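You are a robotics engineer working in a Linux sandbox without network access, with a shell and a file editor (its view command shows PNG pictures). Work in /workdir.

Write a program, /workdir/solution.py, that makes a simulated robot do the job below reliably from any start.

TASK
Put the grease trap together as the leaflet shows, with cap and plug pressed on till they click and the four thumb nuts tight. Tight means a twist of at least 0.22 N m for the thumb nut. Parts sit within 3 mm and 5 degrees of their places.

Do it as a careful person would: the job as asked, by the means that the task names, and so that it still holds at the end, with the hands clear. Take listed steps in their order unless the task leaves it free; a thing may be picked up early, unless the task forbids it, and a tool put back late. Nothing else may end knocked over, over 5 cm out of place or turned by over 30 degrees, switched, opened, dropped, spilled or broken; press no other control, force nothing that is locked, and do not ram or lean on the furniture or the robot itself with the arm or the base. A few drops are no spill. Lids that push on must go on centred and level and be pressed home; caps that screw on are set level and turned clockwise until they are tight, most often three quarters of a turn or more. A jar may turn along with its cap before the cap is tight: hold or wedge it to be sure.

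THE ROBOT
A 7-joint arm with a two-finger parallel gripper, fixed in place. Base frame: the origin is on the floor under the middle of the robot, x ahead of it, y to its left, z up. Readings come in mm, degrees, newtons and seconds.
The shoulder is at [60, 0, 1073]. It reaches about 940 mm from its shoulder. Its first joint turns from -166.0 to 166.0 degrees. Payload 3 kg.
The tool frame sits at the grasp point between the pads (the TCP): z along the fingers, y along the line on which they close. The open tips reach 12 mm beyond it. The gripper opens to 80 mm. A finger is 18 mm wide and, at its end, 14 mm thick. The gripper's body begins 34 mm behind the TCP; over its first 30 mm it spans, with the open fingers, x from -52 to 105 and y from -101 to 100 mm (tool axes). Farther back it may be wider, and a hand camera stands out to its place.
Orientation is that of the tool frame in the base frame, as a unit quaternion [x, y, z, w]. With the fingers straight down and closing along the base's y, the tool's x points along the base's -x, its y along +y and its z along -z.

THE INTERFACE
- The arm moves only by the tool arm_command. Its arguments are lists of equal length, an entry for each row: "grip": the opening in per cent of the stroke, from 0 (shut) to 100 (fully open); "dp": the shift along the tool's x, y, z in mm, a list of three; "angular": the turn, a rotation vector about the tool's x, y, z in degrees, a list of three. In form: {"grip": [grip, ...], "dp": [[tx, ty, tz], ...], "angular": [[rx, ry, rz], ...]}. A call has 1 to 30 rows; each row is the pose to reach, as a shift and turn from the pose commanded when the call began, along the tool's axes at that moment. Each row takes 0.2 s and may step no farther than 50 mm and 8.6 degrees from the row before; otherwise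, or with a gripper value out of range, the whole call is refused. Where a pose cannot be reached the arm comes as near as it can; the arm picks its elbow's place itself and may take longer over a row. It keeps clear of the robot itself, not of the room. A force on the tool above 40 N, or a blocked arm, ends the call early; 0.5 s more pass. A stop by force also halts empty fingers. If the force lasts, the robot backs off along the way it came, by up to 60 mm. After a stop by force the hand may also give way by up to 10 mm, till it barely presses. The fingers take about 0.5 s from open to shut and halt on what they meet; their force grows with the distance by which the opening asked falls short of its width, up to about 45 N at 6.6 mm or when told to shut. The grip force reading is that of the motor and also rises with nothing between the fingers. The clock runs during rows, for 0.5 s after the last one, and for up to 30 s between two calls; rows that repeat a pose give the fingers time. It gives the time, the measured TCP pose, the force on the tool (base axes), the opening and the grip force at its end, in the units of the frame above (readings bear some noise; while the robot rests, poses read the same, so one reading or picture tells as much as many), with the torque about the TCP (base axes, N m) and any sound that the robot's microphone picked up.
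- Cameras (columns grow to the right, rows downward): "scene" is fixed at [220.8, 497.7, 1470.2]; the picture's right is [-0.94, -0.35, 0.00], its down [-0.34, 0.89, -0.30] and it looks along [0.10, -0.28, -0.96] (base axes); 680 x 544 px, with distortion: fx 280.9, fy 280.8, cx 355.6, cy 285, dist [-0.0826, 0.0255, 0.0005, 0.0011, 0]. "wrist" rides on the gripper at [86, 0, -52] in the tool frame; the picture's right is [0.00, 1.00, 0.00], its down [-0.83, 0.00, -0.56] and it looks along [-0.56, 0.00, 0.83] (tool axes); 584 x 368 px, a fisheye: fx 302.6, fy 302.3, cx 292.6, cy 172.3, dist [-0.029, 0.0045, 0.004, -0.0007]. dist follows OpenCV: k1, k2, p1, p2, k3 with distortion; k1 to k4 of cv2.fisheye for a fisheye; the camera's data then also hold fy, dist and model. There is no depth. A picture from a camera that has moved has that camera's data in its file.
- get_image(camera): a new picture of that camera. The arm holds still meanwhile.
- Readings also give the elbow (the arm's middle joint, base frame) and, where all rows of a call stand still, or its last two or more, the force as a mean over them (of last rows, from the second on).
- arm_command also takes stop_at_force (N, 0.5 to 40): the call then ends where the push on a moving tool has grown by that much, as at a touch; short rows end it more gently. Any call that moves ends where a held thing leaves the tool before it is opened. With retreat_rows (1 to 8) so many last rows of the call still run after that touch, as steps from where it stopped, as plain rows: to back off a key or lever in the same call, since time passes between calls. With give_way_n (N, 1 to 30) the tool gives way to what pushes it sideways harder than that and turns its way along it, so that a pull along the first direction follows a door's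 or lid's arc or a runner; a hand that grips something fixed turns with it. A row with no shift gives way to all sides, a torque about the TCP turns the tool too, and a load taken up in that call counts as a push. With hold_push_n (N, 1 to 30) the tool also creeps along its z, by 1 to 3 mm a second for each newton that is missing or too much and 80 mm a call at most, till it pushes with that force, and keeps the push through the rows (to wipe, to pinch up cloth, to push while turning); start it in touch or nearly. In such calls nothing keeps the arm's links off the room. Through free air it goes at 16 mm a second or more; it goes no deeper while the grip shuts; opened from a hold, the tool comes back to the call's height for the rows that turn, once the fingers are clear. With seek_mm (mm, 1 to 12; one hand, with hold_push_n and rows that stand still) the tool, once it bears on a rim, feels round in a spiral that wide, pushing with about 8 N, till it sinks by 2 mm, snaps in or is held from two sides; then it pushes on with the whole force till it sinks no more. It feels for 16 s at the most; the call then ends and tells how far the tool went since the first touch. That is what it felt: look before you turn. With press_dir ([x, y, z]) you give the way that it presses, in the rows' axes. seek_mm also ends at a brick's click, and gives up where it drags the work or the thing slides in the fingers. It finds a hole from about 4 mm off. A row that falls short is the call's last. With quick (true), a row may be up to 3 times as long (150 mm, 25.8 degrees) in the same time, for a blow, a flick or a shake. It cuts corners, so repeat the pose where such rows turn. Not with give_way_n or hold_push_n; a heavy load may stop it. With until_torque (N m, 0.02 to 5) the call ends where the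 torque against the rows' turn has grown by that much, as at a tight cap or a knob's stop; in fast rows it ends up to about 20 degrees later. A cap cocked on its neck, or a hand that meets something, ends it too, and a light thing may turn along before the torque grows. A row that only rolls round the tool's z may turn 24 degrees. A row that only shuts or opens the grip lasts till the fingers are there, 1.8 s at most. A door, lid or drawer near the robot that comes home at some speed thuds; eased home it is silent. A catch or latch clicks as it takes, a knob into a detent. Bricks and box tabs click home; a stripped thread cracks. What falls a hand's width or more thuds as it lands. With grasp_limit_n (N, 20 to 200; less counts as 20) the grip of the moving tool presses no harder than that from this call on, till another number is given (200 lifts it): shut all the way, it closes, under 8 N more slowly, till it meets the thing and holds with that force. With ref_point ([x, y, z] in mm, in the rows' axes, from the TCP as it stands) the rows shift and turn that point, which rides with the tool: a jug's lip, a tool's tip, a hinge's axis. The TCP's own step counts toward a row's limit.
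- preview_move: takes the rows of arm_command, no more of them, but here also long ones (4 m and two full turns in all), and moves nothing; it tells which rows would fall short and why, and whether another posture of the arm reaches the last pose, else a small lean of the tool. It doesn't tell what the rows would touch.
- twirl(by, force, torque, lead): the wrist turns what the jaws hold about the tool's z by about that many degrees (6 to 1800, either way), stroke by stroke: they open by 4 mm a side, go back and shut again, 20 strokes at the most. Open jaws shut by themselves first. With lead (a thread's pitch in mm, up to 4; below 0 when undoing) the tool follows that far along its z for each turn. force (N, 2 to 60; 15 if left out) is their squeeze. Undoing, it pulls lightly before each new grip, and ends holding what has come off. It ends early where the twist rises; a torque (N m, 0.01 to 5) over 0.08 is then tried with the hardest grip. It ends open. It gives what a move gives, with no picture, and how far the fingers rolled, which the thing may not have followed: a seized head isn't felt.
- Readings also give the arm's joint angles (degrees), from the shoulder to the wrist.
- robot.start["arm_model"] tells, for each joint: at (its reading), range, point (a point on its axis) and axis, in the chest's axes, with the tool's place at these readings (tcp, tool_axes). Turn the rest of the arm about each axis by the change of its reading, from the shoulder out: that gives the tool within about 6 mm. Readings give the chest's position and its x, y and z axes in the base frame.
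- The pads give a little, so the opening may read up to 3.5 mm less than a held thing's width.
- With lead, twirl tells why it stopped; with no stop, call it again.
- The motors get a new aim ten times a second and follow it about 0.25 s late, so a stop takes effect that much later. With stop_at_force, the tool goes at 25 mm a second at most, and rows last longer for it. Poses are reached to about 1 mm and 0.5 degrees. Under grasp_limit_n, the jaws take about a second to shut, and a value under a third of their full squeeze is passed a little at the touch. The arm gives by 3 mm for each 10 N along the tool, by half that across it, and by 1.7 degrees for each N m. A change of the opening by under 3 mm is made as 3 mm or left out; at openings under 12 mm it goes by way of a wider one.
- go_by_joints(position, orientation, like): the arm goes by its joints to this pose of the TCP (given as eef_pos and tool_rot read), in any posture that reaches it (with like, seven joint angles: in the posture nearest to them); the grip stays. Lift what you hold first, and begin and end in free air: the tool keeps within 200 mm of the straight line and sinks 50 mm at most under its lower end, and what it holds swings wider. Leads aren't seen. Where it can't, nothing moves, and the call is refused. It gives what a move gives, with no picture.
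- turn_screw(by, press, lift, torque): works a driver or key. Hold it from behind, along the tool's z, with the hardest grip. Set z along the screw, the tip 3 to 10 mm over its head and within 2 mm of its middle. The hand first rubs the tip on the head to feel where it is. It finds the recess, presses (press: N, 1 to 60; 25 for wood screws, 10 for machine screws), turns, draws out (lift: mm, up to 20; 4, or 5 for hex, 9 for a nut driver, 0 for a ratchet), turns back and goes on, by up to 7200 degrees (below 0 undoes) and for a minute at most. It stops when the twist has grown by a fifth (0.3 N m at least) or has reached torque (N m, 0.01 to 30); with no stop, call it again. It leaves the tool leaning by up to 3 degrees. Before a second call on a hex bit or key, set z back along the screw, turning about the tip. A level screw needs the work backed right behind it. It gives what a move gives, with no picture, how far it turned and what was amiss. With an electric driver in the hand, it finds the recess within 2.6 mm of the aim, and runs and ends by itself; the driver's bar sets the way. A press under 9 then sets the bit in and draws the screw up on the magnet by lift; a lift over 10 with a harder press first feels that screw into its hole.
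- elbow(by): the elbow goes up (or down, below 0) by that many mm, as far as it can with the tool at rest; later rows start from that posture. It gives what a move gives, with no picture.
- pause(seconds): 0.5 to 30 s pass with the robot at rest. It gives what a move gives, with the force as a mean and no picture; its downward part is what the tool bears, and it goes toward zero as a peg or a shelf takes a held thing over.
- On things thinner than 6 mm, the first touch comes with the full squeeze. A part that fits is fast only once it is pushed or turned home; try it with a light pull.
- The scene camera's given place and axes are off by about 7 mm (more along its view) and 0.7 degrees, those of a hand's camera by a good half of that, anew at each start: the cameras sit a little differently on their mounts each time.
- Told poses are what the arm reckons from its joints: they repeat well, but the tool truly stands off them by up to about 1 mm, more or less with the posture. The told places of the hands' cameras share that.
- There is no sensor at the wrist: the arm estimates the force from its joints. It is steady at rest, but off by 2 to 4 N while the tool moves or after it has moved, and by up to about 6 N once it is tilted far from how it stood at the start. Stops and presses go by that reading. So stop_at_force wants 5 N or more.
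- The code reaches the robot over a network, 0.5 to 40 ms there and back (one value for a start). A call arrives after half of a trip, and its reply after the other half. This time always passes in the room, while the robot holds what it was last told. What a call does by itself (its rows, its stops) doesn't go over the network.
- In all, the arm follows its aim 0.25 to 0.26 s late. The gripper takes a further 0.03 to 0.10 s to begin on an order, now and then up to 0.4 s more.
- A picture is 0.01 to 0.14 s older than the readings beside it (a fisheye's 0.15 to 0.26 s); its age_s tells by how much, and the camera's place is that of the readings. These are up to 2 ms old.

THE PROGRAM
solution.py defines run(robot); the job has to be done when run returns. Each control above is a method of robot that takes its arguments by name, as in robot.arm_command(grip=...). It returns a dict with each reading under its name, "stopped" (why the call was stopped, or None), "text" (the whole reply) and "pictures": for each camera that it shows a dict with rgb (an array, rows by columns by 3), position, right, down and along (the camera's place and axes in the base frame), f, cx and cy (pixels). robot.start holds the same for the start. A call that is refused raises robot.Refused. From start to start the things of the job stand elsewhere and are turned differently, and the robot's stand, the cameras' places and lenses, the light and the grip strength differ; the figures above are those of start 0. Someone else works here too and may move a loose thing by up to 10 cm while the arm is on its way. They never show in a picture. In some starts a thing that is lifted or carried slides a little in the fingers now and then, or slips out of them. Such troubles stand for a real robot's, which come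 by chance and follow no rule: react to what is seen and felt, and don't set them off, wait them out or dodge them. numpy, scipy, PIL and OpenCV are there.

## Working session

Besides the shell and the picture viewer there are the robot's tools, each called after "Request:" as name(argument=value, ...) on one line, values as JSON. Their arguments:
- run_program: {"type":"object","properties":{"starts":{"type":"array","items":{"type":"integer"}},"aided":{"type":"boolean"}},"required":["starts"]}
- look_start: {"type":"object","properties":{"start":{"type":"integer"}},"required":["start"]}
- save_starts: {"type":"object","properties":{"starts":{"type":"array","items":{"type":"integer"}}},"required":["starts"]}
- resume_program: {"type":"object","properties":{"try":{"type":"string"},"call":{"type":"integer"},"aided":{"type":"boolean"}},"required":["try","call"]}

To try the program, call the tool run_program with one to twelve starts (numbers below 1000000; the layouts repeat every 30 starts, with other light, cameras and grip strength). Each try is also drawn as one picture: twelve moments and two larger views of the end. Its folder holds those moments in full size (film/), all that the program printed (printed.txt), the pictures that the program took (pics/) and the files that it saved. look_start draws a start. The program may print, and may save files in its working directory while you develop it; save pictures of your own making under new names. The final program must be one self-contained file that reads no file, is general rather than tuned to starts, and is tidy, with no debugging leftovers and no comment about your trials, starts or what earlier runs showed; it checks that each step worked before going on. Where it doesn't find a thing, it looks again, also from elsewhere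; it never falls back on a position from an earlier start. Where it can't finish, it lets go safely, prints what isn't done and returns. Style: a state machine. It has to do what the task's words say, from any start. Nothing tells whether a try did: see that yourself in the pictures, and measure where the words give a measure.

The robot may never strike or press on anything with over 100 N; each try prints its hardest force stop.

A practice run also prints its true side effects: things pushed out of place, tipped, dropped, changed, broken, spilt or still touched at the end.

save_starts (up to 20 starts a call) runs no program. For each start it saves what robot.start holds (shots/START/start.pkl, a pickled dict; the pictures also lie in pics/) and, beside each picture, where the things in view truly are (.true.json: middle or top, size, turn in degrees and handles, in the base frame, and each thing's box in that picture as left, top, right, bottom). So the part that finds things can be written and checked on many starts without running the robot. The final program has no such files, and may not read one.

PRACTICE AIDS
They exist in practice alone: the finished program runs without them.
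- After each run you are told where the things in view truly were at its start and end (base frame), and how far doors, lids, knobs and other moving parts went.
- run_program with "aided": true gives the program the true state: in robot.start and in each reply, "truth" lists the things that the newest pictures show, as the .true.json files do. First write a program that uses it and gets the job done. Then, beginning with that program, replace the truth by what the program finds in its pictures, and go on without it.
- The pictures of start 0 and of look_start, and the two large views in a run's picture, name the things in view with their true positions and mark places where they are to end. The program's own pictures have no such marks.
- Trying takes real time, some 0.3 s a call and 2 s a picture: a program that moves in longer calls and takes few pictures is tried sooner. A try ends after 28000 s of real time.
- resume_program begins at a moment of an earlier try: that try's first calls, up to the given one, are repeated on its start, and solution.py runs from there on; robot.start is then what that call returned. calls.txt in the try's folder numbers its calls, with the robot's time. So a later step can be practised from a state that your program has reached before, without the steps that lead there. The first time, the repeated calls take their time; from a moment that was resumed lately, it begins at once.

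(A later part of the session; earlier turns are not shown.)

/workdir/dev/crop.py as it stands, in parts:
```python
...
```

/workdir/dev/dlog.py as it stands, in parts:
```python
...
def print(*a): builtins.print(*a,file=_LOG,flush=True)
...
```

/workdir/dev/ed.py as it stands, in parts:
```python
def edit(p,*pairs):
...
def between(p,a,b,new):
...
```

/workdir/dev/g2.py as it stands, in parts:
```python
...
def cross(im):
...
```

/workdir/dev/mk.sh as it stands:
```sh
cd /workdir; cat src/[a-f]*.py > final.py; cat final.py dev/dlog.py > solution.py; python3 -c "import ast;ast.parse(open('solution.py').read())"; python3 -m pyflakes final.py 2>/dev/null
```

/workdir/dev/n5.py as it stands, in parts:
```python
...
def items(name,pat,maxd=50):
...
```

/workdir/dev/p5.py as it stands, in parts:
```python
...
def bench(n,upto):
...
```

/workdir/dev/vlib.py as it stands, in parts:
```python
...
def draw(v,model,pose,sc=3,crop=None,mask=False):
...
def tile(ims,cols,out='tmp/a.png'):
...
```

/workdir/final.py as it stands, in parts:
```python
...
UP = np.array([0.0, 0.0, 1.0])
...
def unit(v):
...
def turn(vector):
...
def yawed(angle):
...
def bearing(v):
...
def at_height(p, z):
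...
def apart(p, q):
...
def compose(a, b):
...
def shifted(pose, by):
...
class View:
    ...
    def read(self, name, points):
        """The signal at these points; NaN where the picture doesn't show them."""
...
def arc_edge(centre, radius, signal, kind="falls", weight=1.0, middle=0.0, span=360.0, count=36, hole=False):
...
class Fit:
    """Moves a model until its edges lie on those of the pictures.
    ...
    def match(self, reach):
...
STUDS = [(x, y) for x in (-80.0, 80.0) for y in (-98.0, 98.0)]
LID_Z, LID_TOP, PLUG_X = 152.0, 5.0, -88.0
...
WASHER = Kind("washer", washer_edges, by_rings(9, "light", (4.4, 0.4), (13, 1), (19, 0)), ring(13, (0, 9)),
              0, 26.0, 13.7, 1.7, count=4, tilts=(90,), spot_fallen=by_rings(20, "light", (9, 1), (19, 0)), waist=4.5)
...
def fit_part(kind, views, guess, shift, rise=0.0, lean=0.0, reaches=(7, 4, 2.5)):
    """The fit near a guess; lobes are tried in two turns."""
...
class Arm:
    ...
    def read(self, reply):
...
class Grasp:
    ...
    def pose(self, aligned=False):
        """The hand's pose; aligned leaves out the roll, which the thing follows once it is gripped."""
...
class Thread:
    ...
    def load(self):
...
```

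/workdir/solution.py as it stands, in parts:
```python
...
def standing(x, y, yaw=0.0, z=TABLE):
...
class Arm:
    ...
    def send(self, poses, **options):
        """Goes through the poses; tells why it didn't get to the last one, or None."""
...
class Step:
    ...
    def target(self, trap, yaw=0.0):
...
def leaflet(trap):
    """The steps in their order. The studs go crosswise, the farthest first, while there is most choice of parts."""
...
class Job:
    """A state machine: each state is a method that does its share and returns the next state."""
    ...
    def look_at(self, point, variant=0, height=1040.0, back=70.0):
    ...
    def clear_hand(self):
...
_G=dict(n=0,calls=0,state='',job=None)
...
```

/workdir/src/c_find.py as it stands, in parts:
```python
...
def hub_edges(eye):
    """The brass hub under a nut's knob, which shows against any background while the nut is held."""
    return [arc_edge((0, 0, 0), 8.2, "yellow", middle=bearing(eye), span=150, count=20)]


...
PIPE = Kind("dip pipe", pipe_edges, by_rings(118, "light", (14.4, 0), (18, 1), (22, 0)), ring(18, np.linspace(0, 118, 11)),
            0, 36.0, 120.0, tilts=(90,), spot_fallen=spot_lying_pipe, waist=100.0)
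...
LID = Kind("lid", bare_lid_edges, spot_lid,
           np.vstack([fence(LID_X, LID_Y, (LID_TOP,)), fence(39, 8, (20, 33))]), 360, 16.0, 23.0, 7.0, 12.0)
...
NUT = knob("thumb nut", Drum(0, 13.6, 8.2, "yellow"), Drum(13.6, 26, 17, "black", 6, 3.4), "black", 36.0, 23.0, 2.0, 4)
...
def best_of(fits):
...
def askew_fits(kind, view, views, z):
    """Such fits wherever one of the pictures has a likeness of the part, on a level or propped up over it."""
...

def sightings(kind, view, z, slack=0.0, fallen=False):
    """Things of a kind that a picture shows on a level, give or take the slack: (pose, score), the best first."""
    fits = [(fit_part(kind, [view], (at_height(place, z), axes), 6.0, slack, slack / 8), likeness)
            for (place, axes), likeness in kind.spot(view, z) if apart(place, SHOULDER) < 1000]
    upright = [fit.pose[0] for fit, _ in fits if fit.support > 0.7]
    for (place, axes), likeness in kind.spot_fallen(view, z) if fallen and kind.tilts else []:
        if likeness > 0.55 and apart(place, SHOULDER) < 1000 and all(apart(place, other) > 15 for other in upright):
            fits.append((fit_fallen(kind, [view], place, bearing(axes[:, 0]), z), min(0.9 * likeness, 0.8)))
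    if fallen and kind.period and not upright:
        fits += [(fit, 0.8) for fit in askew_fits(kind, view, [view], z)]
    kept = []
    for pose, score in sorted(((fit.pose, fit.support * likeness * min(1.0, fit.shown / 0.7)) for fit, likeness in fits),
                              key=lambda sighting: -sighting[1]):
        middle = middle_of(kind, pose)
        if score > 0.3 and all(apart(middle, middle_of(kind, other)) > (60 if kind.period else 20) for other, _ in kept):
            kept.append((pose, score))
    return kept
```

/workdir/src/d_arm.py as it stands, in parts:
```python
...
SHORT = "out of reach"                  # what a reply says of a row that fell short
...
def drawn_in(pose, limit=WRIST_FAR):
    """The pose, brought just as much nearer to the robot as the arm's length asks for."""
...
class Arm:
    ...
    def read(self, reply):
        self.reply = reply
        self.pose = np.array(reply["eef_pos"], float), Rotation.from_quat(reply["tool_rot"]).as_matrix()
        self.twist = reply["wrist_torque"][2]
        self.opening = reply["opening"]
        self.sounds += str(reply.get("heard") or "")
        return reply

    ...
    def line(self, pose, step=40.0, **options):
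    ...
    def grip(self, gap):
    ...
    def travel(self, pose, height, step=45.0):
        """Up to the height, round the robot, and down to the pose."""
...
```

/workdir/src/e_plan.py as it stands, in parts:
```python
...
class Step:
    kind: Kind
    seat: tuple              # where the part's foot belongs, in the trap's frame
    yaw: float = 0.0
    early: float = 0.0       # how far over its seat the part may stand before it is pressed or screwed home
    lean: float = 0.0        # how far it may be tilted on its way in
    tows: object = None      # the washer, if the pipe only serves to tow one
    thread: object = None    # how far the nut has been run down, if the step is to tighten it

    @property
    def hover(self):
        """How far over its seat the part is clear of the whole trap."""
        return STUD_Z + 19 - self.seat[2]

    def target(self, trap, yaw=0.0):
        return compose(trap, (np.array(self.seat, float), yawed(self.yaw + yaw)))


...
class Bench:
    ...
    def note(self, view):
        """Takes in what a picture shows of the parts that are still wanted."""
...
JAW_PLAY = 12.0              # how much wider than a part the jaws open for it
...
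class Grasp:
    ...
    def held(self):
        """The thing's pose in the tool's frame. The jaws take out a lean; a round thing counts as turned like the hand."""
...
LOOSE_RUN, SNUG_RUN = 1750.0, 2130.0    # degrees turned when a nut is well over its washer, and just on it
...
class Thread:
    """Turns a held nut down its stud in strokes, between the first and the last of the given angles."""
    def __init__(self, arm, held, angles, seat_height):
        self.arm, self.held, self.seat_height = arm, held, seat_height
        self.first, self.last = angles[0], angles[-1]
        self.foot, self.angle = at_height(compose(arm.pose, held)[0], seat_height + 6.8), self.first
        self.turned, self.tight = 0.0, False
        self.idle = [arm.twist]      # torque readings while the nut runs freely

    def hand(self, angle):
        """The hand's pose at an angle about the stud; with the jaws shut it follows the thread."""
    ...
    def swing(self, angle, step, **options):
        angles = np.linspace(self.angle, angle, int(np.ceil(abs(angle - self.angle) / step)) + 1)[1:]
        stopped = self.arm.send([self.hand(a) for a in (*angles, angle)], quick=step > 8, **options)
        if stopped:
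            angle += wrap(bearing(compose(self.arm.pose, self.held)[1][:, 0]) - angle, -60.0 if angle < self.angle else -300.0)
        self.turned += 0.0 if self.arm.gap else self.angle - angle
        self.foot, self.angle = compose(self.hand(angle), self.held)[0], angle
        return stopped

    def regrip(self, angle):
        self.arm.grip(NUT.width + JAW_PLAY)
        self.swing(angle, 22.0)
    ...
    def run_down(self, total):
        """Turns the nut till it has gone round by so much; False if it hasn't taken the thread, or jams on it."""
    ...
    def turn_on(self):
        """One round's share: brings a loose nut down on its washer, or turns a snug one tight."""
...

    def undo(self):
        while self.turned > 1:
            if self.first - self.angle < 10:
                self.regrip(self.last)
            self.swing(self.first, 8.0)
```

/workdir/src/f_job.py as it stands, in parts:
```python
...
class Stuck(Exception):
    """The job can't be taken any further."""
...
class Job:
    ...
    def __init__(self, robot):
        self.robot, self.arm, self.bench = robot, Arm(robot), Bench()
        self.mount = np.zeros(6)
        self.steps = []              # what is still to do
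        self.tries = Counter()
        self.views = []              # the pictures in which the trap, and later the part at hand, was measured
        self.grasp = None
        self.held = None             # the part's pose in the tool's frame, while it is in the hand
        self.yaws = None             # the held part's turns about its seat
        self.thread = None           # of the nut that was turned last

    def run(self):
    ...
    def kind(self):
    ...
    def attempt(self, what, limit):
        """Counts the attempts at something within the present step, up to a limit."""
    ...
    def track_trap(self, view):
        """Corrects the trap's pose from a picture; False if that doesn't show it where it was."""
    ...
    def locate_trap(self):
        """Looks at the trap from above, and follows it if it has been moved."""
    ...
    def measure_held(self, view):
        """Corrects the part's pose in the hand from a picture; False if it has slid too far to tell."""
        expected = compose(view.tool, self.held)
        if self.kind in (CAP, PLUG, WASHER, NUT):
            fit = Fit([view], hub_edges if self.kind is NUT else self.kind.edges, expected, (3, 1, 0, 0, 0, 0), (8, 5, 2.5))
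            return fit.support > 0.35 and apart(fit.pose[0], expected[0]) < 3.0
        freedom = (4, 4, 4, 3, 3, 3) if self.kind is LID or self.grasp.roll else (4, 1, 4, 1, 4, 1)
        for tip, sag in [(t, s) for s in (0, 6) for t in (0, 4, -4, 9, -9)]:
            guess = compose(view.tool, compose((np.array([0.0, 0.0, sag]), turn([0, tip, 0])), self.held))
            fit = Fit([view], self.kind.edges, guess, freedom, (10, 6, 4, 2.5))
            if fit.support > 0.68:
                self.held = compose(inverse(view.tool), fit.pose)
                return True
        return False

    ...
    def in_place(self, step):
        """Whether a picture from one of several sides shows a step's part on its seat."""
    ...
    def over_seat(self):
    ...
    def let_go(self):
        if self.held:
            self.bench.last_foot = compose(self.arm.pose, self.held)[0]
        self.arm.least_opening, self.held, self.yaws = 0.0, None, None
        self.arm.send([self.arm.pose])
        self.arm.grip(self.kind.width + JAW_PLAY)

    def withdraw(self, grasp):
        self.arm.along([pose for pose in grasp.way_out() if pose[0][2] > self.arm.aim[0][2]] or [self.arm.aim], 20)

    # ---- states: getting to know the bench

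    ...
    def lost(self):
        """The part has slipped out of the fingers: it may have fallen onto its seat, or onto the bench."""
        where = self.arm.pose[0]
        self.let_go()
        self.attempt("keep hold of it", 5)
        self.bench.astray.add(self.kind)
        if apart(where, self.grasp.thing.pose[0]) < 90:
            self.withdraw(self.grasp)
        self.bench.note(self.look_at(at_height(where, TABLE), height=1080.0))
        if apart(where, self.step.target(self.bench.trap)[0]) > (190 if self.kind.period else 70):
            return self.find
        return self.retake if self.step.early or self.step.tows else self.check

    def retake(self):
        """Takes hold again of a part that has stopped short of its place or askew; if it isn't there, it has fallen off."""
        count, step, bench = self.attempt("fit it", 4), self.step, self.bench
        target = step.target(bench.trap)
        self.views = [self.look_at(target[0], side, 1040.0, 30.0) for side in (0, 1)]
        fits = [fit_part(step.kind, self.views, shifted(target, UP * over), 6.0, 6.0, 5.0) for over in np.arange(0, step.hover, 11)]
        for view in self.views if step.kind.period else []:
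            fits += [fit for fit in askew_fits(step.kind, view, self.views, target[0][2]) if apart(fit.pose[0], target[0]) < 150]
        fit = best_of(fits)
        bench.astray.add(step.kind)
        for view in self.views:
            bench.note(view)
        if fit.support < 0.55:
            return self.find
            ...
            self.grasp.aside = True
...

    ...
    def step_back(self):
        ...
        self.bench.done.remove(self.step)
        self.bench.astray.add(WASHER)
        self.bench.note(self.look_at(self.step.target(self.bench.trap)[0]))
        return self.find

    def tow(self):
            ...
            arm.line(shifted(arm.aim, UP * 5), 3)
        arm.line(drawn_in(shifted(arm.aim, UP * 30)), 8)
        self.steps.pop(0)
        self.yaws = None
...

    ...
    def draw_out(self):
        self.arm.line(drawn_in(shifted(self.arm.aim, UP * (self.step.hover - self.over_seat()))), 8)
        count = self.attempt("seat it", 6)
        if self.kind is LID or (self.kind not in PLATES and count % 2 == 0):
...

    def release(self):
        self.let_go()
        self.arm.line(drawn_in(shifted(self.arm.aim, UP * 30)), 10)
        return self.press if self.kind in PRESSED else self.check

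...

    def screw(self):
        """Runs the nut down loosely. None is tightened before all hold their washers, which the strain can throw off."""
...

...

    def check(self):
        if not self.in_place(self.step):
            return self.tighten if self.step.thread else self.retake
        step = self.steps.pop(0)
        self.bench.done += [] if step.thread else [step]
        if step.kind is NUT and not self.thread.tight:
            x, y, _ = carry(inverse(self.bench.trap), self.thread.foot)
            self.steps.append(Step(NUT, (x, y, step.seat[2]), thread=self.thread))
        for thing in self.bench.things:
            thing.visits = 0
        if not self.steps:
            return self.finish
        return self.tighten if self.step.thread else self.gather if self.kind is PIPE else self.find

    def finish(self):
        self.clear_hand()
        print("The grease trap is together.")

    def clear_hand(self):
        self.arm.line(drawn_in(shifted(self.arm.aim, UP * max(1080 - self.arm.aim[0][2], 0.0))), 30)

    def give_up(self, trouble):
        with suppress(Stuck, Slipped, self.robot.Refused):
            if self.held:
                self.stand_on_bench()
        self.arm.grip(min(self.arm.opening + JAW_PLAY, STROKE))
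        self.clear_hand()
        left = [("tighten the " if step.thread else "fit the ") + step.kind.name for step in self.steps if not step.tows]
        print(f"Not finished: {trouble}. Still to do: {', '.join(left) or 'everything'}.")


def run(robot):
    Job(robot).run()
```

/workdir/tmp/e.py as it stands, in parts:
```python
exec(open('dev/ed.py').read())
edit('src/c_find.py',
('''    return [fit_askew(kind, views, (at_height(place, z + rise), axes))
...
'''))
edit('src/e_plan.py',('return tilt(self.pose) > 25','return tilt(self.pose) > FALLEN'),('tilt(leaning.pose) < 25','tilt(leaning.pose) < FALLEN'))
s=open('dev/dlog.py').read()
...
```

```bash
cd /workdir; python3 dev/crop.py 543,586,910 40 6 runs/033_start136/v10[3-9]*.pkl runs/033_start136/v11*.pkl; awk '/tighten thumb/{c++} c==5' runs/033_start136/log.txt | grep -v "fit\b\|fit_part\|truth" | cut -c1-150 | head -50; python3 - <<'E'
import pickle,glob,numpy as np
for f in sorted(glob.glob('/workdir/runs/033_start136/v1*.pkl')):
    d=pickle.load(open(f,'rb'))
    print(f[-16:],[(t['name'].split()[-1][0],t['centre'],t['tilt'],t['yaw']) for t in d['truth'] if np.hypot(t['centre'][0]-544,t['centre'][1]-585)<20])
E
```

```text
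[1381s c601 2411r] tighten thumb nut 
    look v107_tighten [ 631.2  454.4 1009.9] spin -0 err [-0.4 -0.2 -0.1] q3 3.3
      >> 1401.6 [653.8 474.3 929. ] [1.5 4.8 1.3] open 34.0 ['stopped in row 10: the torque grew by the amount asked; the commanded pose is now the me
      load 0.13 turned 2177 step 5 t 1401.6 F [1.5 4.8 1.3] open 34.0 d [-0.5  1.1 -0.4] da 0.0
      load 0.71 turned 2180 step 3 t 1402.5 F [-0.4  4.5  1.5] open 34.0 d [-0.6  1.1 -0.5] da 2.2
      load 0.35 turned 2183 step 3 t 1403.5 F [-2.4  2.7  3.5] open 34.0 d [-0.7  1.1 -0.5] da 2.2
      load 0.53 turned 2186 step 3 t 1404.4 F [-2.3  1.9  3.5] open 34.0 d [-0.8  1.  -0.5] da 1.9
[1408s c617 2486r] check thumb nut sounds 
    look v108_check [ 631.7  454.5 1009.8] spin 0 err [-0.1 -0.  -0.2] q3 0.3
6/v100_check.pkl [('w', [541.0, 587.0, 902.0], 0, 23.0)]
v101_tighten.pkl [('w', [541.0, 587.0, 902.0], 0, 23.0)]
6/v102_check.pkl [('w', [541.0, 587.0, 902.0], 0, 23.0)]
v103_tighten.pkl [('w', [541.0, 587.0, 902.0], 0, 23.0)]
6/v104_check.pkl [('w', [541.0, 587.0, 902.0], 0, 23.0)]
v105_tighten.pkl [('w', [541.0, 587.0, 902.0], 0, 23.0)]
6/v106_check.pkl [('w', [541.0, 587.0, 902.0], 0, 23.0)]
v107_tighten.pkl [('w', [541.0, 587.0, 902.0], 0, 23.0)]
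6/v108_check.pkl [('w', [544.0, 585.0, 908.0], 2, 13.0)]
v109_tighten.pkl [('w', [544.0, 585.0, 908.0], 2, 13.0)]
6/v110_check.pkl [('w', [544.0, 585.0, 907.0], 5, 13.0)]
v111_tighten.pkl [('w', [544.0, 585.0, 907.0], 5, 13.0)]
6/v112_check.pkl [('w', [543.0, 586.0, 901.0], 0, -14.0)]
v113_tighten.pkl [('w', [543.0, 586.0, 901.0], 0, -14.0)]
6/v114_check.pkl [('w', [543.0, 586.0, 901.0], 0, -13.0)]
```

View /workdir/tmp/a.png

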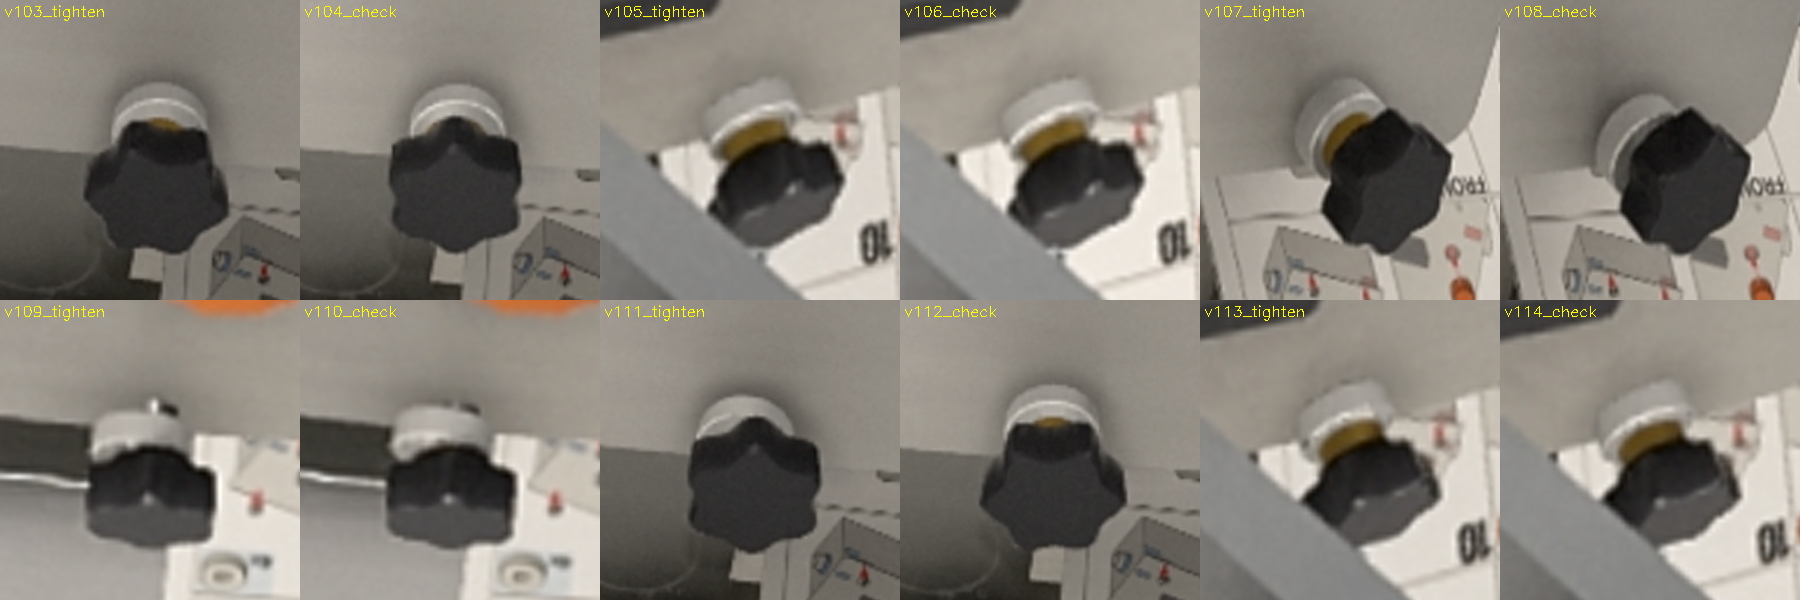

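```bash
cd /workdir; tail -4 runs/034_start119/calls.txt; wc -l runs/034_start119/calls.txt; sed -n 68,98p src/b_view.py; cat > dev/probe_k.py <<'E'

def run(robot):
    job=Job(robot); job.mount=np.array([1.218,1.285,2.886,0.322,0.0955,0.3465]); job.bench.trap=standing(706.2,103.2,-89.85)
    a=job.arm; a.gap=48.0; a.send([a.aim])
    steps=leaflet(job.bench.trap); job.bench.done=steps[:]
    _G['state']='look'
    for step in steps[-4:]:
        job.steps=[step]
        for variant in range(5 if step.seat[:2]==(-80,-98) else 2):
            job.look_at(step.target(job.bench.trap)[0],variant,980.0,80.0)
    job.clear_hand()
E
sh dev/mk.sh; cat dev/probe_k.py >> solution.py
```

```text
646 1440.1 s arm_command
647 1440.1 s get_image
648 1441.0 s arm_command
649 1443.1 s arm_command
649 runs/034_start119/calls.txt
    def shows(self, uv):
        u, v = np.round(uv[..., 0]).astype(int), np.round(uv[..., 1]).astype(int)
        rows, columns = self.clear.shape
        return self.clear[np.clip(v, 0, rows - 1), np.clip(u, 0, columns - 1)] > 0

    def signal(self, name):
        """'light' and 'dark' are brightness, 'black' is the nuts' bluish dark, a colour is its strength,
        and 'is ' with a colour goes from 0 to 1."""
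        if name not in self.signals:
            if name in ("light", "dark"):
                image = self.rgb.mean(2) * (1 if name == "light" else -1)
            elif name == "black":
                bluish = np.clip(cv2.GaussianBlur(self.rgb[..., 2] - self.rgb[..., 0], (0, 0), 0.8), -8, 8)
                image = -80 * np.log(np.maximum(self.rgb.mean(2) - 2.5 * bluish, 0) + 10)
            else:
                hue, strength = cv2.split(cv2.cvtColor(self.rgb, cv2.COLOR_RGB2HSV))[0], np.ptp(self.rgb, axis=2)
                middle, width = HUES[name.split()[-1]]
                near = np.clip(1.5 * (1.4 - np.abs(wrap(hue - middle)) / width), 0, 1)
                pure = np.clip((strength / (self.rgb.max(2) + 15) - 0.22) / 0.16, 0, 1)
                image = near * (pure if name.startswith("is ") else strength)
            self.signals[name] = image.astype(np.float32)
        return self.signals[name]

    def read(self, name, points):
        """The signal at these points; NaN where the picture doesn't show them."""
        uv = self.project(points)
        return np.where(self.shows(uv), sample(self.signal(name), uv), np.nan)


# ---------------------------------------------------------------- fitting outlines to pictures
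```

Request:
resume_program(try="034_start119", call=649, aided=true)

```text
start 119: the program ran to its end; ended at 1495 s after 25 calls; force stops 0; side effects: none; picture: runs/037_start119/film.png
truly, at the start (base frame, mm): grease trap middle [707.0, 102.0, 828.0], turned -90.0 degrees; screen plate middle [809.0, -163.0, 817.0], turned -91.0 degrees; weir plate middle [733.0, -163.0, 817.0], turned -91.0 degrees; scum plate middle [771.0, -163.0, 817.0], turned -91.0 degrees; strainer basket middle [607.0, -204.0, 779.0], turned -17.0 degrees; dip pipe middle [662.0, -348.0, 799.0], turned 14.0 degrees; trap lid middle [635.0, 490.0, 756.0], turned -11.0 degrees; nylon washer middle [614.0, 318.0, 744.0], turned 17.0 degrees; nylon washer middle [487.0, -9.0, 744.0], turned -96.0 degrees; nylon washer middle [529.0, 44.0, 744.0], turned 153.0 degrees; nylon washer middle [487.0, 106.0, 744.0], turned 178.0 degrees; pipe cap middle [489.0, -251.0, 753.0], turned -84.0 degrees; sampling plug middle [505.0, -175.0, 752.0], turned 87.0 degrees; thumb nut middle [491.0, 310.0, 753.0], turned -28.0 degrees; thumb nut middle [530.0, 211.0, 753.0], turned -152.0 degrees; thumb nut middle [552.0, 117.0, 753.0], turned -69.0 degrees
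truly, at the end (base frame, mm): grease trap middle [707.0, 103.0, 828.0], turned -90.0 degrees; trap lid middle [706.0, 104.0, 908.0], turned -90.0 degrees; nylon washer middle [608.0, 178.0, 908.0], turned 72.0 degrees; nylon washer middle [806.0, 23.0, 901.0], turned -72.0 degrees; nylon washer middle [609.0, 22.0, 901.0], turned 153.0 degrees; nylon washer middle [804.0, 183.0, 901.0], turned 179.0 degrees; sampling plug middle [706.0, 192.0, 903.0], turned 136.0 degrees; thumb nut middle [805.0, 183.0, 919.0], turned 103.0 degrees; thumb nut middle [610.0, 22.0, 919.0], turned 4.0 degrees; thumb nut middle [609.0, 182.0, 919.0], turned 141.0 degrees; thumb nut middle [806.0, 23.0, 919.0], turned 143.0 degrees; grease trap leaflet middle [950.0, 394.0, 873.0], turned -93.0 degrees
```

```bash
cd /workdir; cat > dev/under2.py <<'E'
exec(open('dev/vlib.py').read())
ims=[]
for f in sorted(glob.glob('runs/037_start119/v*.pkl')):
    v=load(f); d=v.d; trap=d['trap']
    fit=Fit([v],lid_edges,shifted(trap,UP*LID_Z),(2,2,0,0,0,.7),(5,3,2)); trap=shifted(fit.pose,-UP*LID_Z)
    W=compose(trap,(np.array([*d['seat'][:2],157.]),np.eye(3)))
    fw=fit_part(WASHER,[v],W,1.0,1.0,reaches=(4,2.5))
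    print(f[-13:],d['seat'][:2],'lid %.2f %.2f'%(fit.support,fit.shown),'washer %.2f'%fw.support,fw.change[:3])
    im=draw(v,washer_edges,W,5,(300,300)); ims.append(im)
tile(ims,6)
E
python3 dev/under2.py
```

```text
v001_look.pkl (np.float64(-80.0), np.float64(98.0)) lid 0.93 0.55 washer 0.38 [ 0.57 -0.43 -0.76]
v002_look.pkl (np.float64(-80.0), np.float64(98.0)) lid 0.61 0.42 washer 0.29 [-0.13 -0.09  0.01]
v003_look.pkl (np.float64(80.0), np.float64(-98.0)) lid 0.57 0.55 washer 0.25 [ 0.37 -0.48 -0.53]
v004_look.pkl (np.float64(80.0), np.float64(-98.0)) lid 0.84 0.56 washer 0.34 [ 0.06 -0.08  0.02]
v005_look.pkl (np.float64(80.0), np.float64(98.0)) lid 0.85 0.52 washer 0.36 [ 0.21 -0.33 -0.39]
v006_look.pkl (np.float64(80.0), np.float64(98.0)) lid 0.71 0.56 washer 0.29 [ 0.18  1.08 -0.26]
v007_look.pkl (np.float64(-80.0), np.float64(-98.0)) lid 0.58 0.72 washer 0.21 [ 0.25 -0.31 -0.39]
v008_look.pkl (np.float64(-80.0), np.float64(-98.0)) lid 0.63 0.41 washer 0.32 [ 0.35 -0.91 -0.02]
v009_look.pkl (np.float64(-80.0), np.float64(-98.0)) lid 0.87 0.12 washer 0.25 [ 0.96 -0.95  0.02]
v010_look.pkl (np.float64(-80.0), np.float64(-98.0)) lid 0.83 0.70 washer 0.24 [ 0.45  0.06 -0.47]
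v011_look.pkl (np.float64(-80.0), np.float64(-98.0)) lid 0.77 0.71 washer 0.19 [ 0.07 -0.36  0.34]
```

View /workdir/tmp/a.png

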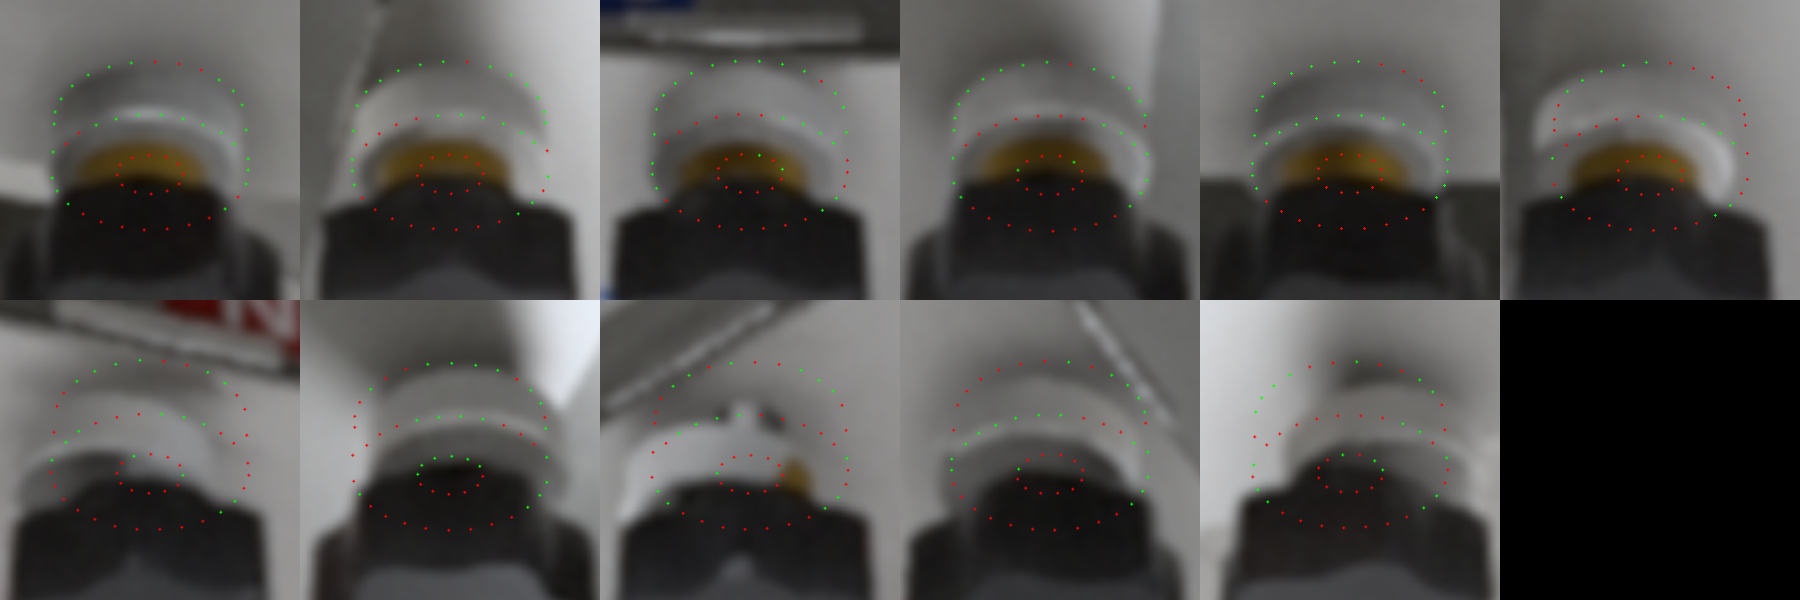

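```bash
cd /workdir; cat > dev/under3.py <<'E'
exec(open('dev/vlib.py').read())
def foot_edges(eye): return [arc_edge((0,0,0),8.2,"yellow",middle=bearing(eye),span=130,count=16)]
res=[]
for f in sorted(glob.glob('runs/037_start119/v*.pkl')+glob.glob('runs/033_start*/v*_tighten.pkl')+glob.glob('runs/027_start137/v09*_tighten.pkl')):
    d=pickle.load(open(f,'rb'))
    if d['kind']!='thumb nut': continue
    v=load(f); trap=d['trap']
    fit=Fit([v],lid_edges,shifted(trap,UP*LID_Z),(2,2,0,0,0,.7),(5,3,2)); trap=shifted(fit.pose,-UP*LID_Z)
    for stud in STUDS:
        N=compose(trap,(np.array([*stud,166.]),np.eye(3))); r=v.eye-N[0]; ang=np.degrees(np.arccos(unit(r)[2]))
        if not 47<ang<60 or np.linalg.norm(r)>290: continue
        nuts=[t for t in d['truth'] if 'nut' in t['name'] and apart(t['centre'],N[0])<8]
        T=[t for t in d['truth'] if 'washer' in t['name'] and apart(t['centre'],N[0])<25]
        if not T or (nuts and nuts[0]['centre'][2]>921): continue
        q=Fit([v],foot_edges,N,(1.5,1.5,1,0,0,0),(4,2.5))
        if q.shown<.95: continue
        way=unit(at_height(r,0)); a=np.radians(np.linspace(-55,55,12))
        pts=np.array([q.pose[0]+yawed(np.degrees(x))@way*8.2+UP*z for x in a for z in (2,3.5)])
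        res.append((T[0]['centre'][2]>904,q.support,np.linalg.norm(q.change[:3]),np.nanmean(v.read('is yellow',pts)),ang,f))
R=np.array([r[:5] for r in res],float); good=R[R[:,0]==0]
print(len(good),'support',np.percentile(good[:,1],[0,2,10,50]),'shift',np.percentile(good[:,2],[50,90,100]),'yellow',np.percentile(good[:,3],[0,2,10,50]))
for r in res:
    if r[0] or r[1]<.85 or r[3]<.6: print(r[0],np.round(r[1:5],2),r[5])
E
python3 dev/under3.py
```

```text
94 support [0.88 0.92 1.   1.  ] shift [1.19 1.95 2.53] yellow [0.85 0.86 0.9  0.99]
True [ 1.    0.62  0.9  48.18] runs/027_start137/v098_tighten.pkl
True [ 0.    0.    0.   52.48] runs/037_start119/v007_look.pkl
True [ 0.01  0.06  0.   52.92] runs/037_start119/v008_look.pkl
True [ 0.17  0.66  0.14 52.91] runs/037_start119/v009_look.pkl
True [ 0.04  0.02  0.   52.6 ] runs/037_start119/v010_look.pkl
True [ 0.03  0.26  0.   53.17] runs/037_start119/v011_look.pkl
```

```bash
cd /workdir; python3 - <<'E'
import glob,re,numpy as np,collections
S=collections.defaultdict(list)
for f in sorted(glob.glob('runs/0[23][0-9]_start*/log.txt')):
    if int(f[5:8])<27: continue
    L=open(f).read().split('\n')
    for i,l in enumerate(L):
        m=re.match(r'\[\d+s c(\d+) \d+r\] bring (thumb nut|washer|cap|plug) held',l)
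        if m:
            for x in L[i+1:i+8]:
                if 'fit measure_held' in x:
                    v=re.findall(r'-?\d+\.?\d*',x); S[m.group(2)].append([float(v[0]),float(v[1]),float(v[6])]); break
for k,v in S.items():
    v=np.array(v); print(k,len(v),'x',np.percentile(v[:,0],[0,2,5,25,50,75,95,100]).round(1),'y',np.percentile(v[:,1],[0,5,50,95,100]).round(1))
E
grep -n -A45 "screw thumb" runs/033_start145/log.txt | grep "load" | head -34 | cut -c1-120; grep -n -B8 -A6 "xy \[5.3 9.6\]" runs/033_start120/log.txt | cut -c1-220
```

```text
cap 54 x [-2.3 -1.9 -0.8  0.2  0.5  0.9  1.3  2. ] y [-0.7 -0.5  0.1  0.7  1.2]
plug 39 x [0.1 0.2 0.2 0.6 0.8 1.1 1.8 2.2] y [-0.7 -0.5 -0.1  0.3  0.5]
washer 112 x [-3.9 -0.6 -0.5  0.   0.3  1.   2.4  4.2] y [-1.2 -0.6 -0.1  0.5  0.9]
thumb nut 107 x [-5.  -1.8  0.1  0.7  1.2  1.7  2.3  4.6] y [-1.2 -0.9 -0.3  0.3  0.6]
358-      load 0.09 turned 120 step 8 t 795.7 F [-5.2 -1.1  4.9] open 34.9 d [-0.8  1.4  0.6] da -0.4
359-      load -0.07 turned 120 step 22 t 799.2 F [0.6 0.  0.1] open 47.9 d [ 0.  -0.2  0. ] da 0.1
360-      load 0.03 turned 240 step 15 t 803.1 F [-1.   1.4  0.4] open 34.9 d [-0.8  0.5 -0.1] da -0.3
361-      load -0.19 turned 240 step 22 t 805.7 F [ 1.2 -0.2  0.7] open 47.9 d [-0.1 -0.8  0.2] da -0.2
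362-      load -0.17 turned 360 step 15 t 809.6 F [1.4 3.2 0.6] open 34.9 d [-0.6  0.1  0.2] da -0.4
363-      load -0.24 turned 360 step 22 t 813.2 F [0.4 0.4 0.2] open 47.9 d [-0.4 -0.4  0. ] da -0.2
364-      load -0.15 turned 480 step 15 t 816.6 F [-0.1  0.8  0.5] open 34.9 d [-0.3  0.2  0.6] da -0.3
365-      load -0.09 turned 480 step 22 t 820.2 F [ 0.6 -0.3  0.7] open 47.9 d [ 0.2 -0.  -0.1] da 0.0
366-      load -0.11 turned 600 step 15 t 823.6 F [3.7 1.7 0.1] open 34.9 d [ 0.2 -0.6 -0.4] da -0.4
367-      load -0.05 turned 600 step 22 t 826.4 F [ 1.  -1.   1.1] open 47.9 d [ 0.  -0.1 -0.1] da 0.1
368-      load -0.02 turned 720 step 15 t 830.3 F [3.  0.9 0.5] open 34.9 d [ 0.7 -0.8 -0.6] da -0.4
369-      load 0.04 turned 720 step 22 t 833.2 F [ 1.1 -0.3 -0.2] open 47.9 d [ 0.3 -0.1 -0.6] da -0.1
370-      load 0.03 turned 840 step 15 t 837.1 F [3.2 0.1 0.6] open 34.9 d [ 0.8 -1.4  0.2] da -0.4
371-      load -0.20 turned 840 step 22 t 840.0 F [ 1.  -0.5  1.3] open 47.9 d [-0.2  0.1 -0.3] da -0.1
372-      load -0.06 turned 960 step 15 t 843.9 F [ 5.8 -1.5  0.4] open 34.9 d [ 0.9 -1.5 -0.3] da -0.2
373-      load 0.00 turned 960 step 22 t 847.1 F [ 1.5 -0.9  0.7] open 47.9 d [-0.2 -0.7 -1.2] da -0.1
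374-      load -0.13 turned 1080 step 15 t 850.6 F [6.2 0.7 0.4] open 34.9 d [ 1.  -1.5  0.1] da -0.5
375-      load 0.14 turned 1080 step 22 t 854.2 F [0.3 0.  0.4] open 47.9 d [-0.4 -0.5 -0.7] da 0.1
376-      load -0.08 turned 1200 step 15 t 858.1 F [ 3.4 -2.2  2. ] open 34.9 d [ 1.1 -2.4  0.1] da -0.4
377-      load -0.13 turned 1200 step 22 t 860.9 F [1.2 0.3 0.7] open 47.9 d [-0.5 -0.7 -0.6] da -0.1
378-      load 0.10 turned 1320 step 15 t 864.8 F [ 6.1 -0.6  0.4] open 34.9 d [ 1.2 -2.3 -0.6] da -0.0
379-      load 0.07 turned 1320 step 22 t 868.2 F [1.9 0.7 0.5] open 47.9 d [-0.5 -0.8 -0.5] da -0.3
380-      load 0.00 turned 1440 step 15 t 872.2 F [10.1  2.1  0.5] open 34.9 d [ 1.2 -2.7 -0.4] da -0.2
381-      load -0.03 turned 1440 step 22 t 875.6 F [ 0.6 -1.1  1.4] open 47.9 d [-0.3 -0.9 -0.8] da 0.0
382-      load -0.27 turned 1560 step 15 t 879.5 F [10.4  0.6 -0.6] open 34.6 d [ 1.6 -3.5 -0.7] da -0.2
383-      load -0.07 turned 1560 step 22 t 883.3 F [ 0.7 -0.1  0.9] open 47.5 d [-0.9 -0.3 -0.3] da -0.1
384-      load -0.08 turned 1680 step 15 t 887.2 F [14.8  1.   0.4] open 34.6 d [ 2.5 -4.7 -0.4] da -0.1
385-      load -0.01 turned 1680 step 22 t 891.0 F [ 0.9 -0.8  0.6] open 47.5 d [-1.  -0.8 -0.6] da -0.3
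386-      load 0.01 turned 1750 step 15 t 893.7 F [ 8.8 -2.3  1.7] open 34.6 d [ 2.6 -2.9 -0.5] da -0.3
412-      load 0.13 turned 280 step 8 t 956.9 F [-1.4 -2.5  2.9] open 33.8 d [-0.5  0.3  0.3] da -0.0
413-      load -0.15 turned 280 step 22 t 961.4 F [-0.2  0.   1.1] open 47.9 d [ 0.5  0.3 -0. ] da 0.1
414-      load -0.12 turned 560 step 15 t 967.3 F [-3.6 -2.9  1. ] open 34.6 d [-0.5  0.5  0. ] da -0.3
415-      load 0.08 turned 560 step 22 t 972.0 F [1.3 1.9 0.5] open 47.5 d [ 0.6  0.5 -0.5] da 0.5
416-      load -0.05 turned 840 step 15 t 977.9 F [-2.4 -2.1 -0.6] open 34.6 d [-0.8  0.6 -0.6] da -0.3
416-[1048s c462 1671r] bring thumb nut held [ 0.4  0.  23.2] open 34.8 F [0.  2.7 1. ]
417-    look v089_bring [636.4 547.1 958.3] spin 185 err [ 0.2 -0.6  0.1] q3 16.4
418-      truth held [ 0.7 -0.2 12.9] 0 thumb nut
419-      fit measure_held [ 1.8 -0.2  0.   0.   0.   0. ] sup 0.85 shown 1.00
420-      fit track_trap [-0.6 -1.1  0.   0.   0.   0.1] sup 0.86 shown 0.45
421-      fit_part shows_seated [637.3 547.8 897.9] tilt 0 [0.3 1.9 0.9 0.  0.  0. ] sup 0.66 shown 0.62
422-[1056s c465 1682r] insert thumb nut 
423-      >> 1068.1 [639.2 538.5 938.1] [11.2  7.8  8.9] open 34.2 ['the tool went since the first touch: [2.0, -9.4, 0.0]']
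424:[1069s c469 1764r] screw thumb nut over 8.9 F [3.5 3.8 1.6] xy [5.3 9.6]
425-      load -0.10 turned 280 step 8 t 1077.6 F [-7.8 -3.5  5.1] open 34.2 d [-1.6  0.7  1.8] da -0.1
426-      load 0.03 turned 280 step 22 t 1082.3 F [0.3 1.  1.4] open 48.2 d [ 0.4 -0.1  0.2] da 0.0
427-      load 0.00 turned 560 step 15 t 1088.2 F [-1.4 -0.8  2. ] open 34.9 d [-0.9  0.1 -0.3] da -0.3
428-      load -0.01 turned 560 step 22 t 1092.5 F [ 1.   1.1 -0.3] open 47.9 d [-0.4  0.6 -0.3] da 0.3
429-      load -0.09 turned 840 step 15 t 1098.5 F [-4.3 -4.2  0.6] open 34.6 d [-0.8 -0.1 -0.7] da -0.2
430-      load -0.06 turned 840 step 22 t 1103.2 F [ 0.8 -0.4 -0.1] open 47.6 d [-0.1  0.  -0.2] da 0.0
```

```bash
cd /workdir; mkdir -p tmp/src_033; cp src/*.py tmp/src_033/; cat dev/ed.py; python3 - <<'E'
exec(open('dev/ed.py').read())
edit('src/c_find.py',
('''    """The brass hub under a nut's knob, which shows against any background while the nut is held."""
    return [arc_edge((0, 0, 0), 8.2, "yellow", middle=bearing(eye), span=150, count=20)]''',
'''    """The foot of the brass hub under a nut's knob, which shows against any background from a low angle."""
    return [arc_edge((0, 0, 0), 8.2, "yellow", middle=bearing(eye), span=130, count=18)]'''),
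('''def sightings(kind''','''def seat_fits(kind, views, seat, rises):
    """Fits of a part that stands so far over its seat or beside it, or leans out of it."""
    guesses, fits = [shifted(seat, UP * rise) for rise in rises], []
    for foot, axes in [] if kind.period else list(guesses):
        for top in [top for (top, _), _ in kind.spot(views[0], foot[2]) if 4 < apart(top, foot) < 70]:
            guesses.append((at_height(top, foot[2]), axes))
            guesses += [(foot, turn(np.degrees(np.cross(UP, top - foot)) / kind.height) @ axes)] * (kind is PIPE)
    for view in views if kind.period else []:
        fits += [fit for fit in askew_fits(kind, view, views, seat[0][2]) if apart(fit.pose[0], seat[0]) < 150]
    return fits + [fit_part(kind, views, guess, 6.0, 6.0, 5.0) for guess in guesses]


def sightings(kind'''))
edit('src/d_arm.py',('''        self.twist = reply["wrist_torque"][2]''','''        self.force, self.twist = np.array(reply["ft_force"], float), reply["wrist_torque"][2]'''))
edit('src/e_plan.py',
('''    thread: object = None    # how far the nut has been run down, if the step is to tighten it
''','''    thread: object = None    # how far a nut has been run down, once it is on its stud
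    grasp: object = None     # how that nut was taken
'''),
('''        self.turned, self.tight = 0.0, False
''','''        self.turned, self.tight = 0.0, False
        self.offset = np.zeros(3)    # from where the stud is seen to where the arm feels it
'''),
('''        self.foot, self.angle = compose(self.hand(angle), self.held)[0], angle
        return stopped
''','''        self.foot, self.angle = compose(self.hand(angle), self.held)[0], angle
        if not self.arm.gap and np.hypot(*self.arm.force[:2]) > 4:    # yields, or each stroke would push the trap along
            self.foot = self.foot + np.clip(0.1 * at_height(self.arm.force, 0.0), -1.5, 1.5)
        return stopped
'''),
('''    def undo(self):
        while self.turned > 1:
            if self.first - self.angle < 10:
                self.regrip(self.last)
            self.swing(self.first, 8.0)''','''    def undo(self):
        """Turns the nut back till a light pull lifts it; False if it stays on its stud."""
        while self.turned > -900:
            if self.first - self.angle < 10:
                self.regrip(self.last)
            self.swing(self.first, 8.0)
            if self.turned < 100 and self.arm.line(drawn_in(shifted(self.arm.aim, UP * 9)), 1.5, stop_at_force=6) in (None, SHORT):
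                return True
        return False'''))
edit('src/f_job.py',
('''        self.thread = None           # of the nut that was turned last
''',''),
('''            return fit.support > 0.35 and apart(fit.pose[0], expected[0]) < 3.0''',
'''            return fit.support > 0.35 and -1.2 < fit.change[0] < 3.2 and abs(fit.change[1]) < 2.5'''),
('''        self.arm.grip(self.kind.width + JAW_PLAY)

    def withdraw''','''        self.arm.grip(self.kind.width + JAW_PLAY)

    def rise(self, by):
        self.arm.line(drawn_in(shifted(self.arm.aim, UP * by)), 10)

    def withdraw'''),
('''        target = step.target(bench.trap)
        self.views = [self.look_at(target[0], side, 1040.0, 30.0) for side in (0, 1)]
        fits = [fit_part(step.kind, self.views, shifted(target, UP * over), 6.0, 6.0, 5.0) for over in np.arange(0, step.hover, 11)]
        for view in self.views if step.kind.period else []:
            fits += [fit for fit in askew_fits(step.kind, view, self.views, target[0][2]) if apart(fit.pose[0], target[0]) < 150]
        fit = best_of(fits)
''','''        if step.kind is not LID:
            with suppress(Stuck):
                self.locate_trap()
        target = step.target(bench.trap)
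        self.views = [self.look_at(target[0], side, 1040.0, 30.0) for side in (0, 1)]
        fit = best_of(seat_fits(step.kind, self.views, target, np.arange(0, step.hover, 11)))
'''),
('''        self.bench.astray.add(WASHER)
        self.bench.note(self.look_at(self.step.target(self.bench.trap)[0]))
        return self.find
''','''        return self.retake
'''),
('''        arm.line(drawn_in(shifted(arm.aim, UP * 30)), 8)
        self.steps.pop(0)''','''        self.rise(30)
        self.steps.pop(0)'''),
('''        self.arm.line(drawn_in(shifted(self.arm.aim, UP * (self.step.hover - self.over_seat()))), 8)
''','''        self.rise(self.step.hover - self.over_seat())
'''),
('''        self.arm.line(drawn_in(shifted(self.arm.aim, UP * 30)), 10)
        return self.press''','''        self.rise(30)
        return self.press'''),
('''        self.arm.line(drawn_in(shifted(self.arm.aim, UP * max(1080 - self.arm.aim[0][2], 0.0))), 30)''',
'''        self.rise(max(1080 - self.arm.aim[0][2], 0.0))'''),
('''("tighten the " if step.thread else "fit the ")''','''("tighten and check the " if step.thread else "fit the ")'''))
between('src/f_job.py','    def screw(self):','    def finish(self):','''    def check(self):
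        """Looks whether the part is in its place; the nuts are come back to till all have passed their inspection."""
        step, bench = self.step, self.bench
        if not self.in_place(step):
            return self.tighten if step.thread else self.retake
        self.steps.pop(0)
        bench.done += [] if step in bench.done else [step]
        if step.thread:
            step.thread.offset = np.clip(step.thread.foot - step.target(bench.trap)[0], -2.5, 2.5)
            self.steps += [other for other in bench.done if other.thread and other not in self.steps]
        return self.go_on

    def go_on(self):
        for thing in self.bench.things:
            thing.visits = 0
        if not self.steps:
            return self.finish
        if self.step.thread:
            return self.inspect if self.step.thread.tight else self.tighten
        return self.gather if self.kind is PIPE else self.find

    # ---- states: the nuts

    def screw(self):
        """Runs the nut down loosely. None is tightened before all hold their washers, which the strain can throw off."""
        step, (place, axes) = self.step, self.step.target(self.bench.trap)
        step.thread, step.grasp = Thread(self.arm, self.held, bearing(axes[:, 0]) + self.yaws, place[2]), self.grasp
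        return self.release if step.thread.run_down(LOOSE_RUN) else self.unscrew

    def grip_nut(self):
        """Takes hold again of a nut on its stud; False if it isn't to be seen there, or the jaws don't get round it."""
        arm, nut = self.arm, self.step.thread
        self.attempt("turn it", 12)
        if not self.in_place(self.step):
            return False
        arm.gap = NUT.width + JAW_PLAY
        nut.foot, nut.angle = at_height(self.step.target(self.bench.trap)[0] + nut.offset, nut.foot[2]), nut.first
        self.travel(drawn_in(shifted(nut.hand(nut.first), UP * 30)))
        if not arm.line(nut.hand(nut.first), 4, stop_at_force=10):
            arm.grip(0.0)
        return abs(arm.opening - NUT.width) < 5

    def tighten(self):
        """One round makes all the nuts snug, the next makes them tight."""
        turned = self.grip_nut() and self.step.thread.turn_on()
        self.let_go()
        self.rise(30)
        return self.check if turned else self.tighten

    def inspect(self):
        """Looks under a tight nut from three sides: a washer that has been thrown up hides the foot of its hub."""
        for variant in range(3):
            view = self.look_at(self.step.target(self.bench.trap)[0], variant, 980.0, 80.0)
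            self.track_trap(view)
            fit = Fit([view], hub_edges, self.step.target(self.bench.trap), (1.5, 1.5, 1, 0, 0, 0), (4, 2.5))
            if fit.shown > 0.8 and fit.support < 0.7:
                self.attempt("get its washer to lie under it", 3)
                return self.unscrew
        self.steps.pop(0)
        return self.go_on

    def unscrew(self):
        """Takes a nut off its stud again, so that it can be set on afresh."""
        step, nut = self.step, self.step.thread
        if not self.held and not self.grip_nut():
            self.let_go()
            self.rise(30)
            return self.unscrew
        if not nut.undo():
            self.let_go()
            raise Stuck("a nut doesn't come off its stud")
        self.held, self.grasp, self.arm.least_opening, step.thread = nut.held, step.grasp, NUT.width / 2, None
        self.bench.done = [other for other in self.bench.done if other is not step]
        return self.draw_out

    # ---- states: the end

''')
E
grep -n "def finish" -A3 src/f_job.py; grep -n "def lost" -A14 src/f_job.py
```

```text
def edit(p,*pairs):
    s=open(p).read()
    for a,b in pairs:
        assert s.count(a)==1,(p,a,s.count(a))
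        s=s.replace(a,b)
    open(p,'w').write(s)
def between(p,a,b,new):
    s=open(p).read(); i=s.index(a); j=s.index(b,i) if b else len(s)
    open(p,'w').write(s[:i]+new+s[j:])
567:    def finish(self):
568-        self.clear_hand()
569-        print("The grease trap is together.")
570-
343:    def lost(self):
344-        """The part has slipped out of the fingers: it may have fallen onto its seat, or onto the bench."""
345-        where = self.arm.pose[0]
346-        self.let_go()
347-        self.attempt("keep hold of it", 5)
348-        self.bench.astray.add(self.kind)
349-        if apart(where, self.grasp.thing.pose[0]) < 90:
350-            self.withdraw(self.grasp)
351-        self.bench.note(self.look_at(at_height(where, TABLE), height=1080.0))
352-        if apart(where, self.step.target(self.bench.trap)[0]) > (190 if self.kind.period else 70):
353-            return self.find
354-        return self.retake if self.step.early or self.step.tows else self.check
355-
356-    def retake(self):
357-        """Takes hold again of a part that has stopped short of its place or askew; if it isn't there, it has fallen off."""
```

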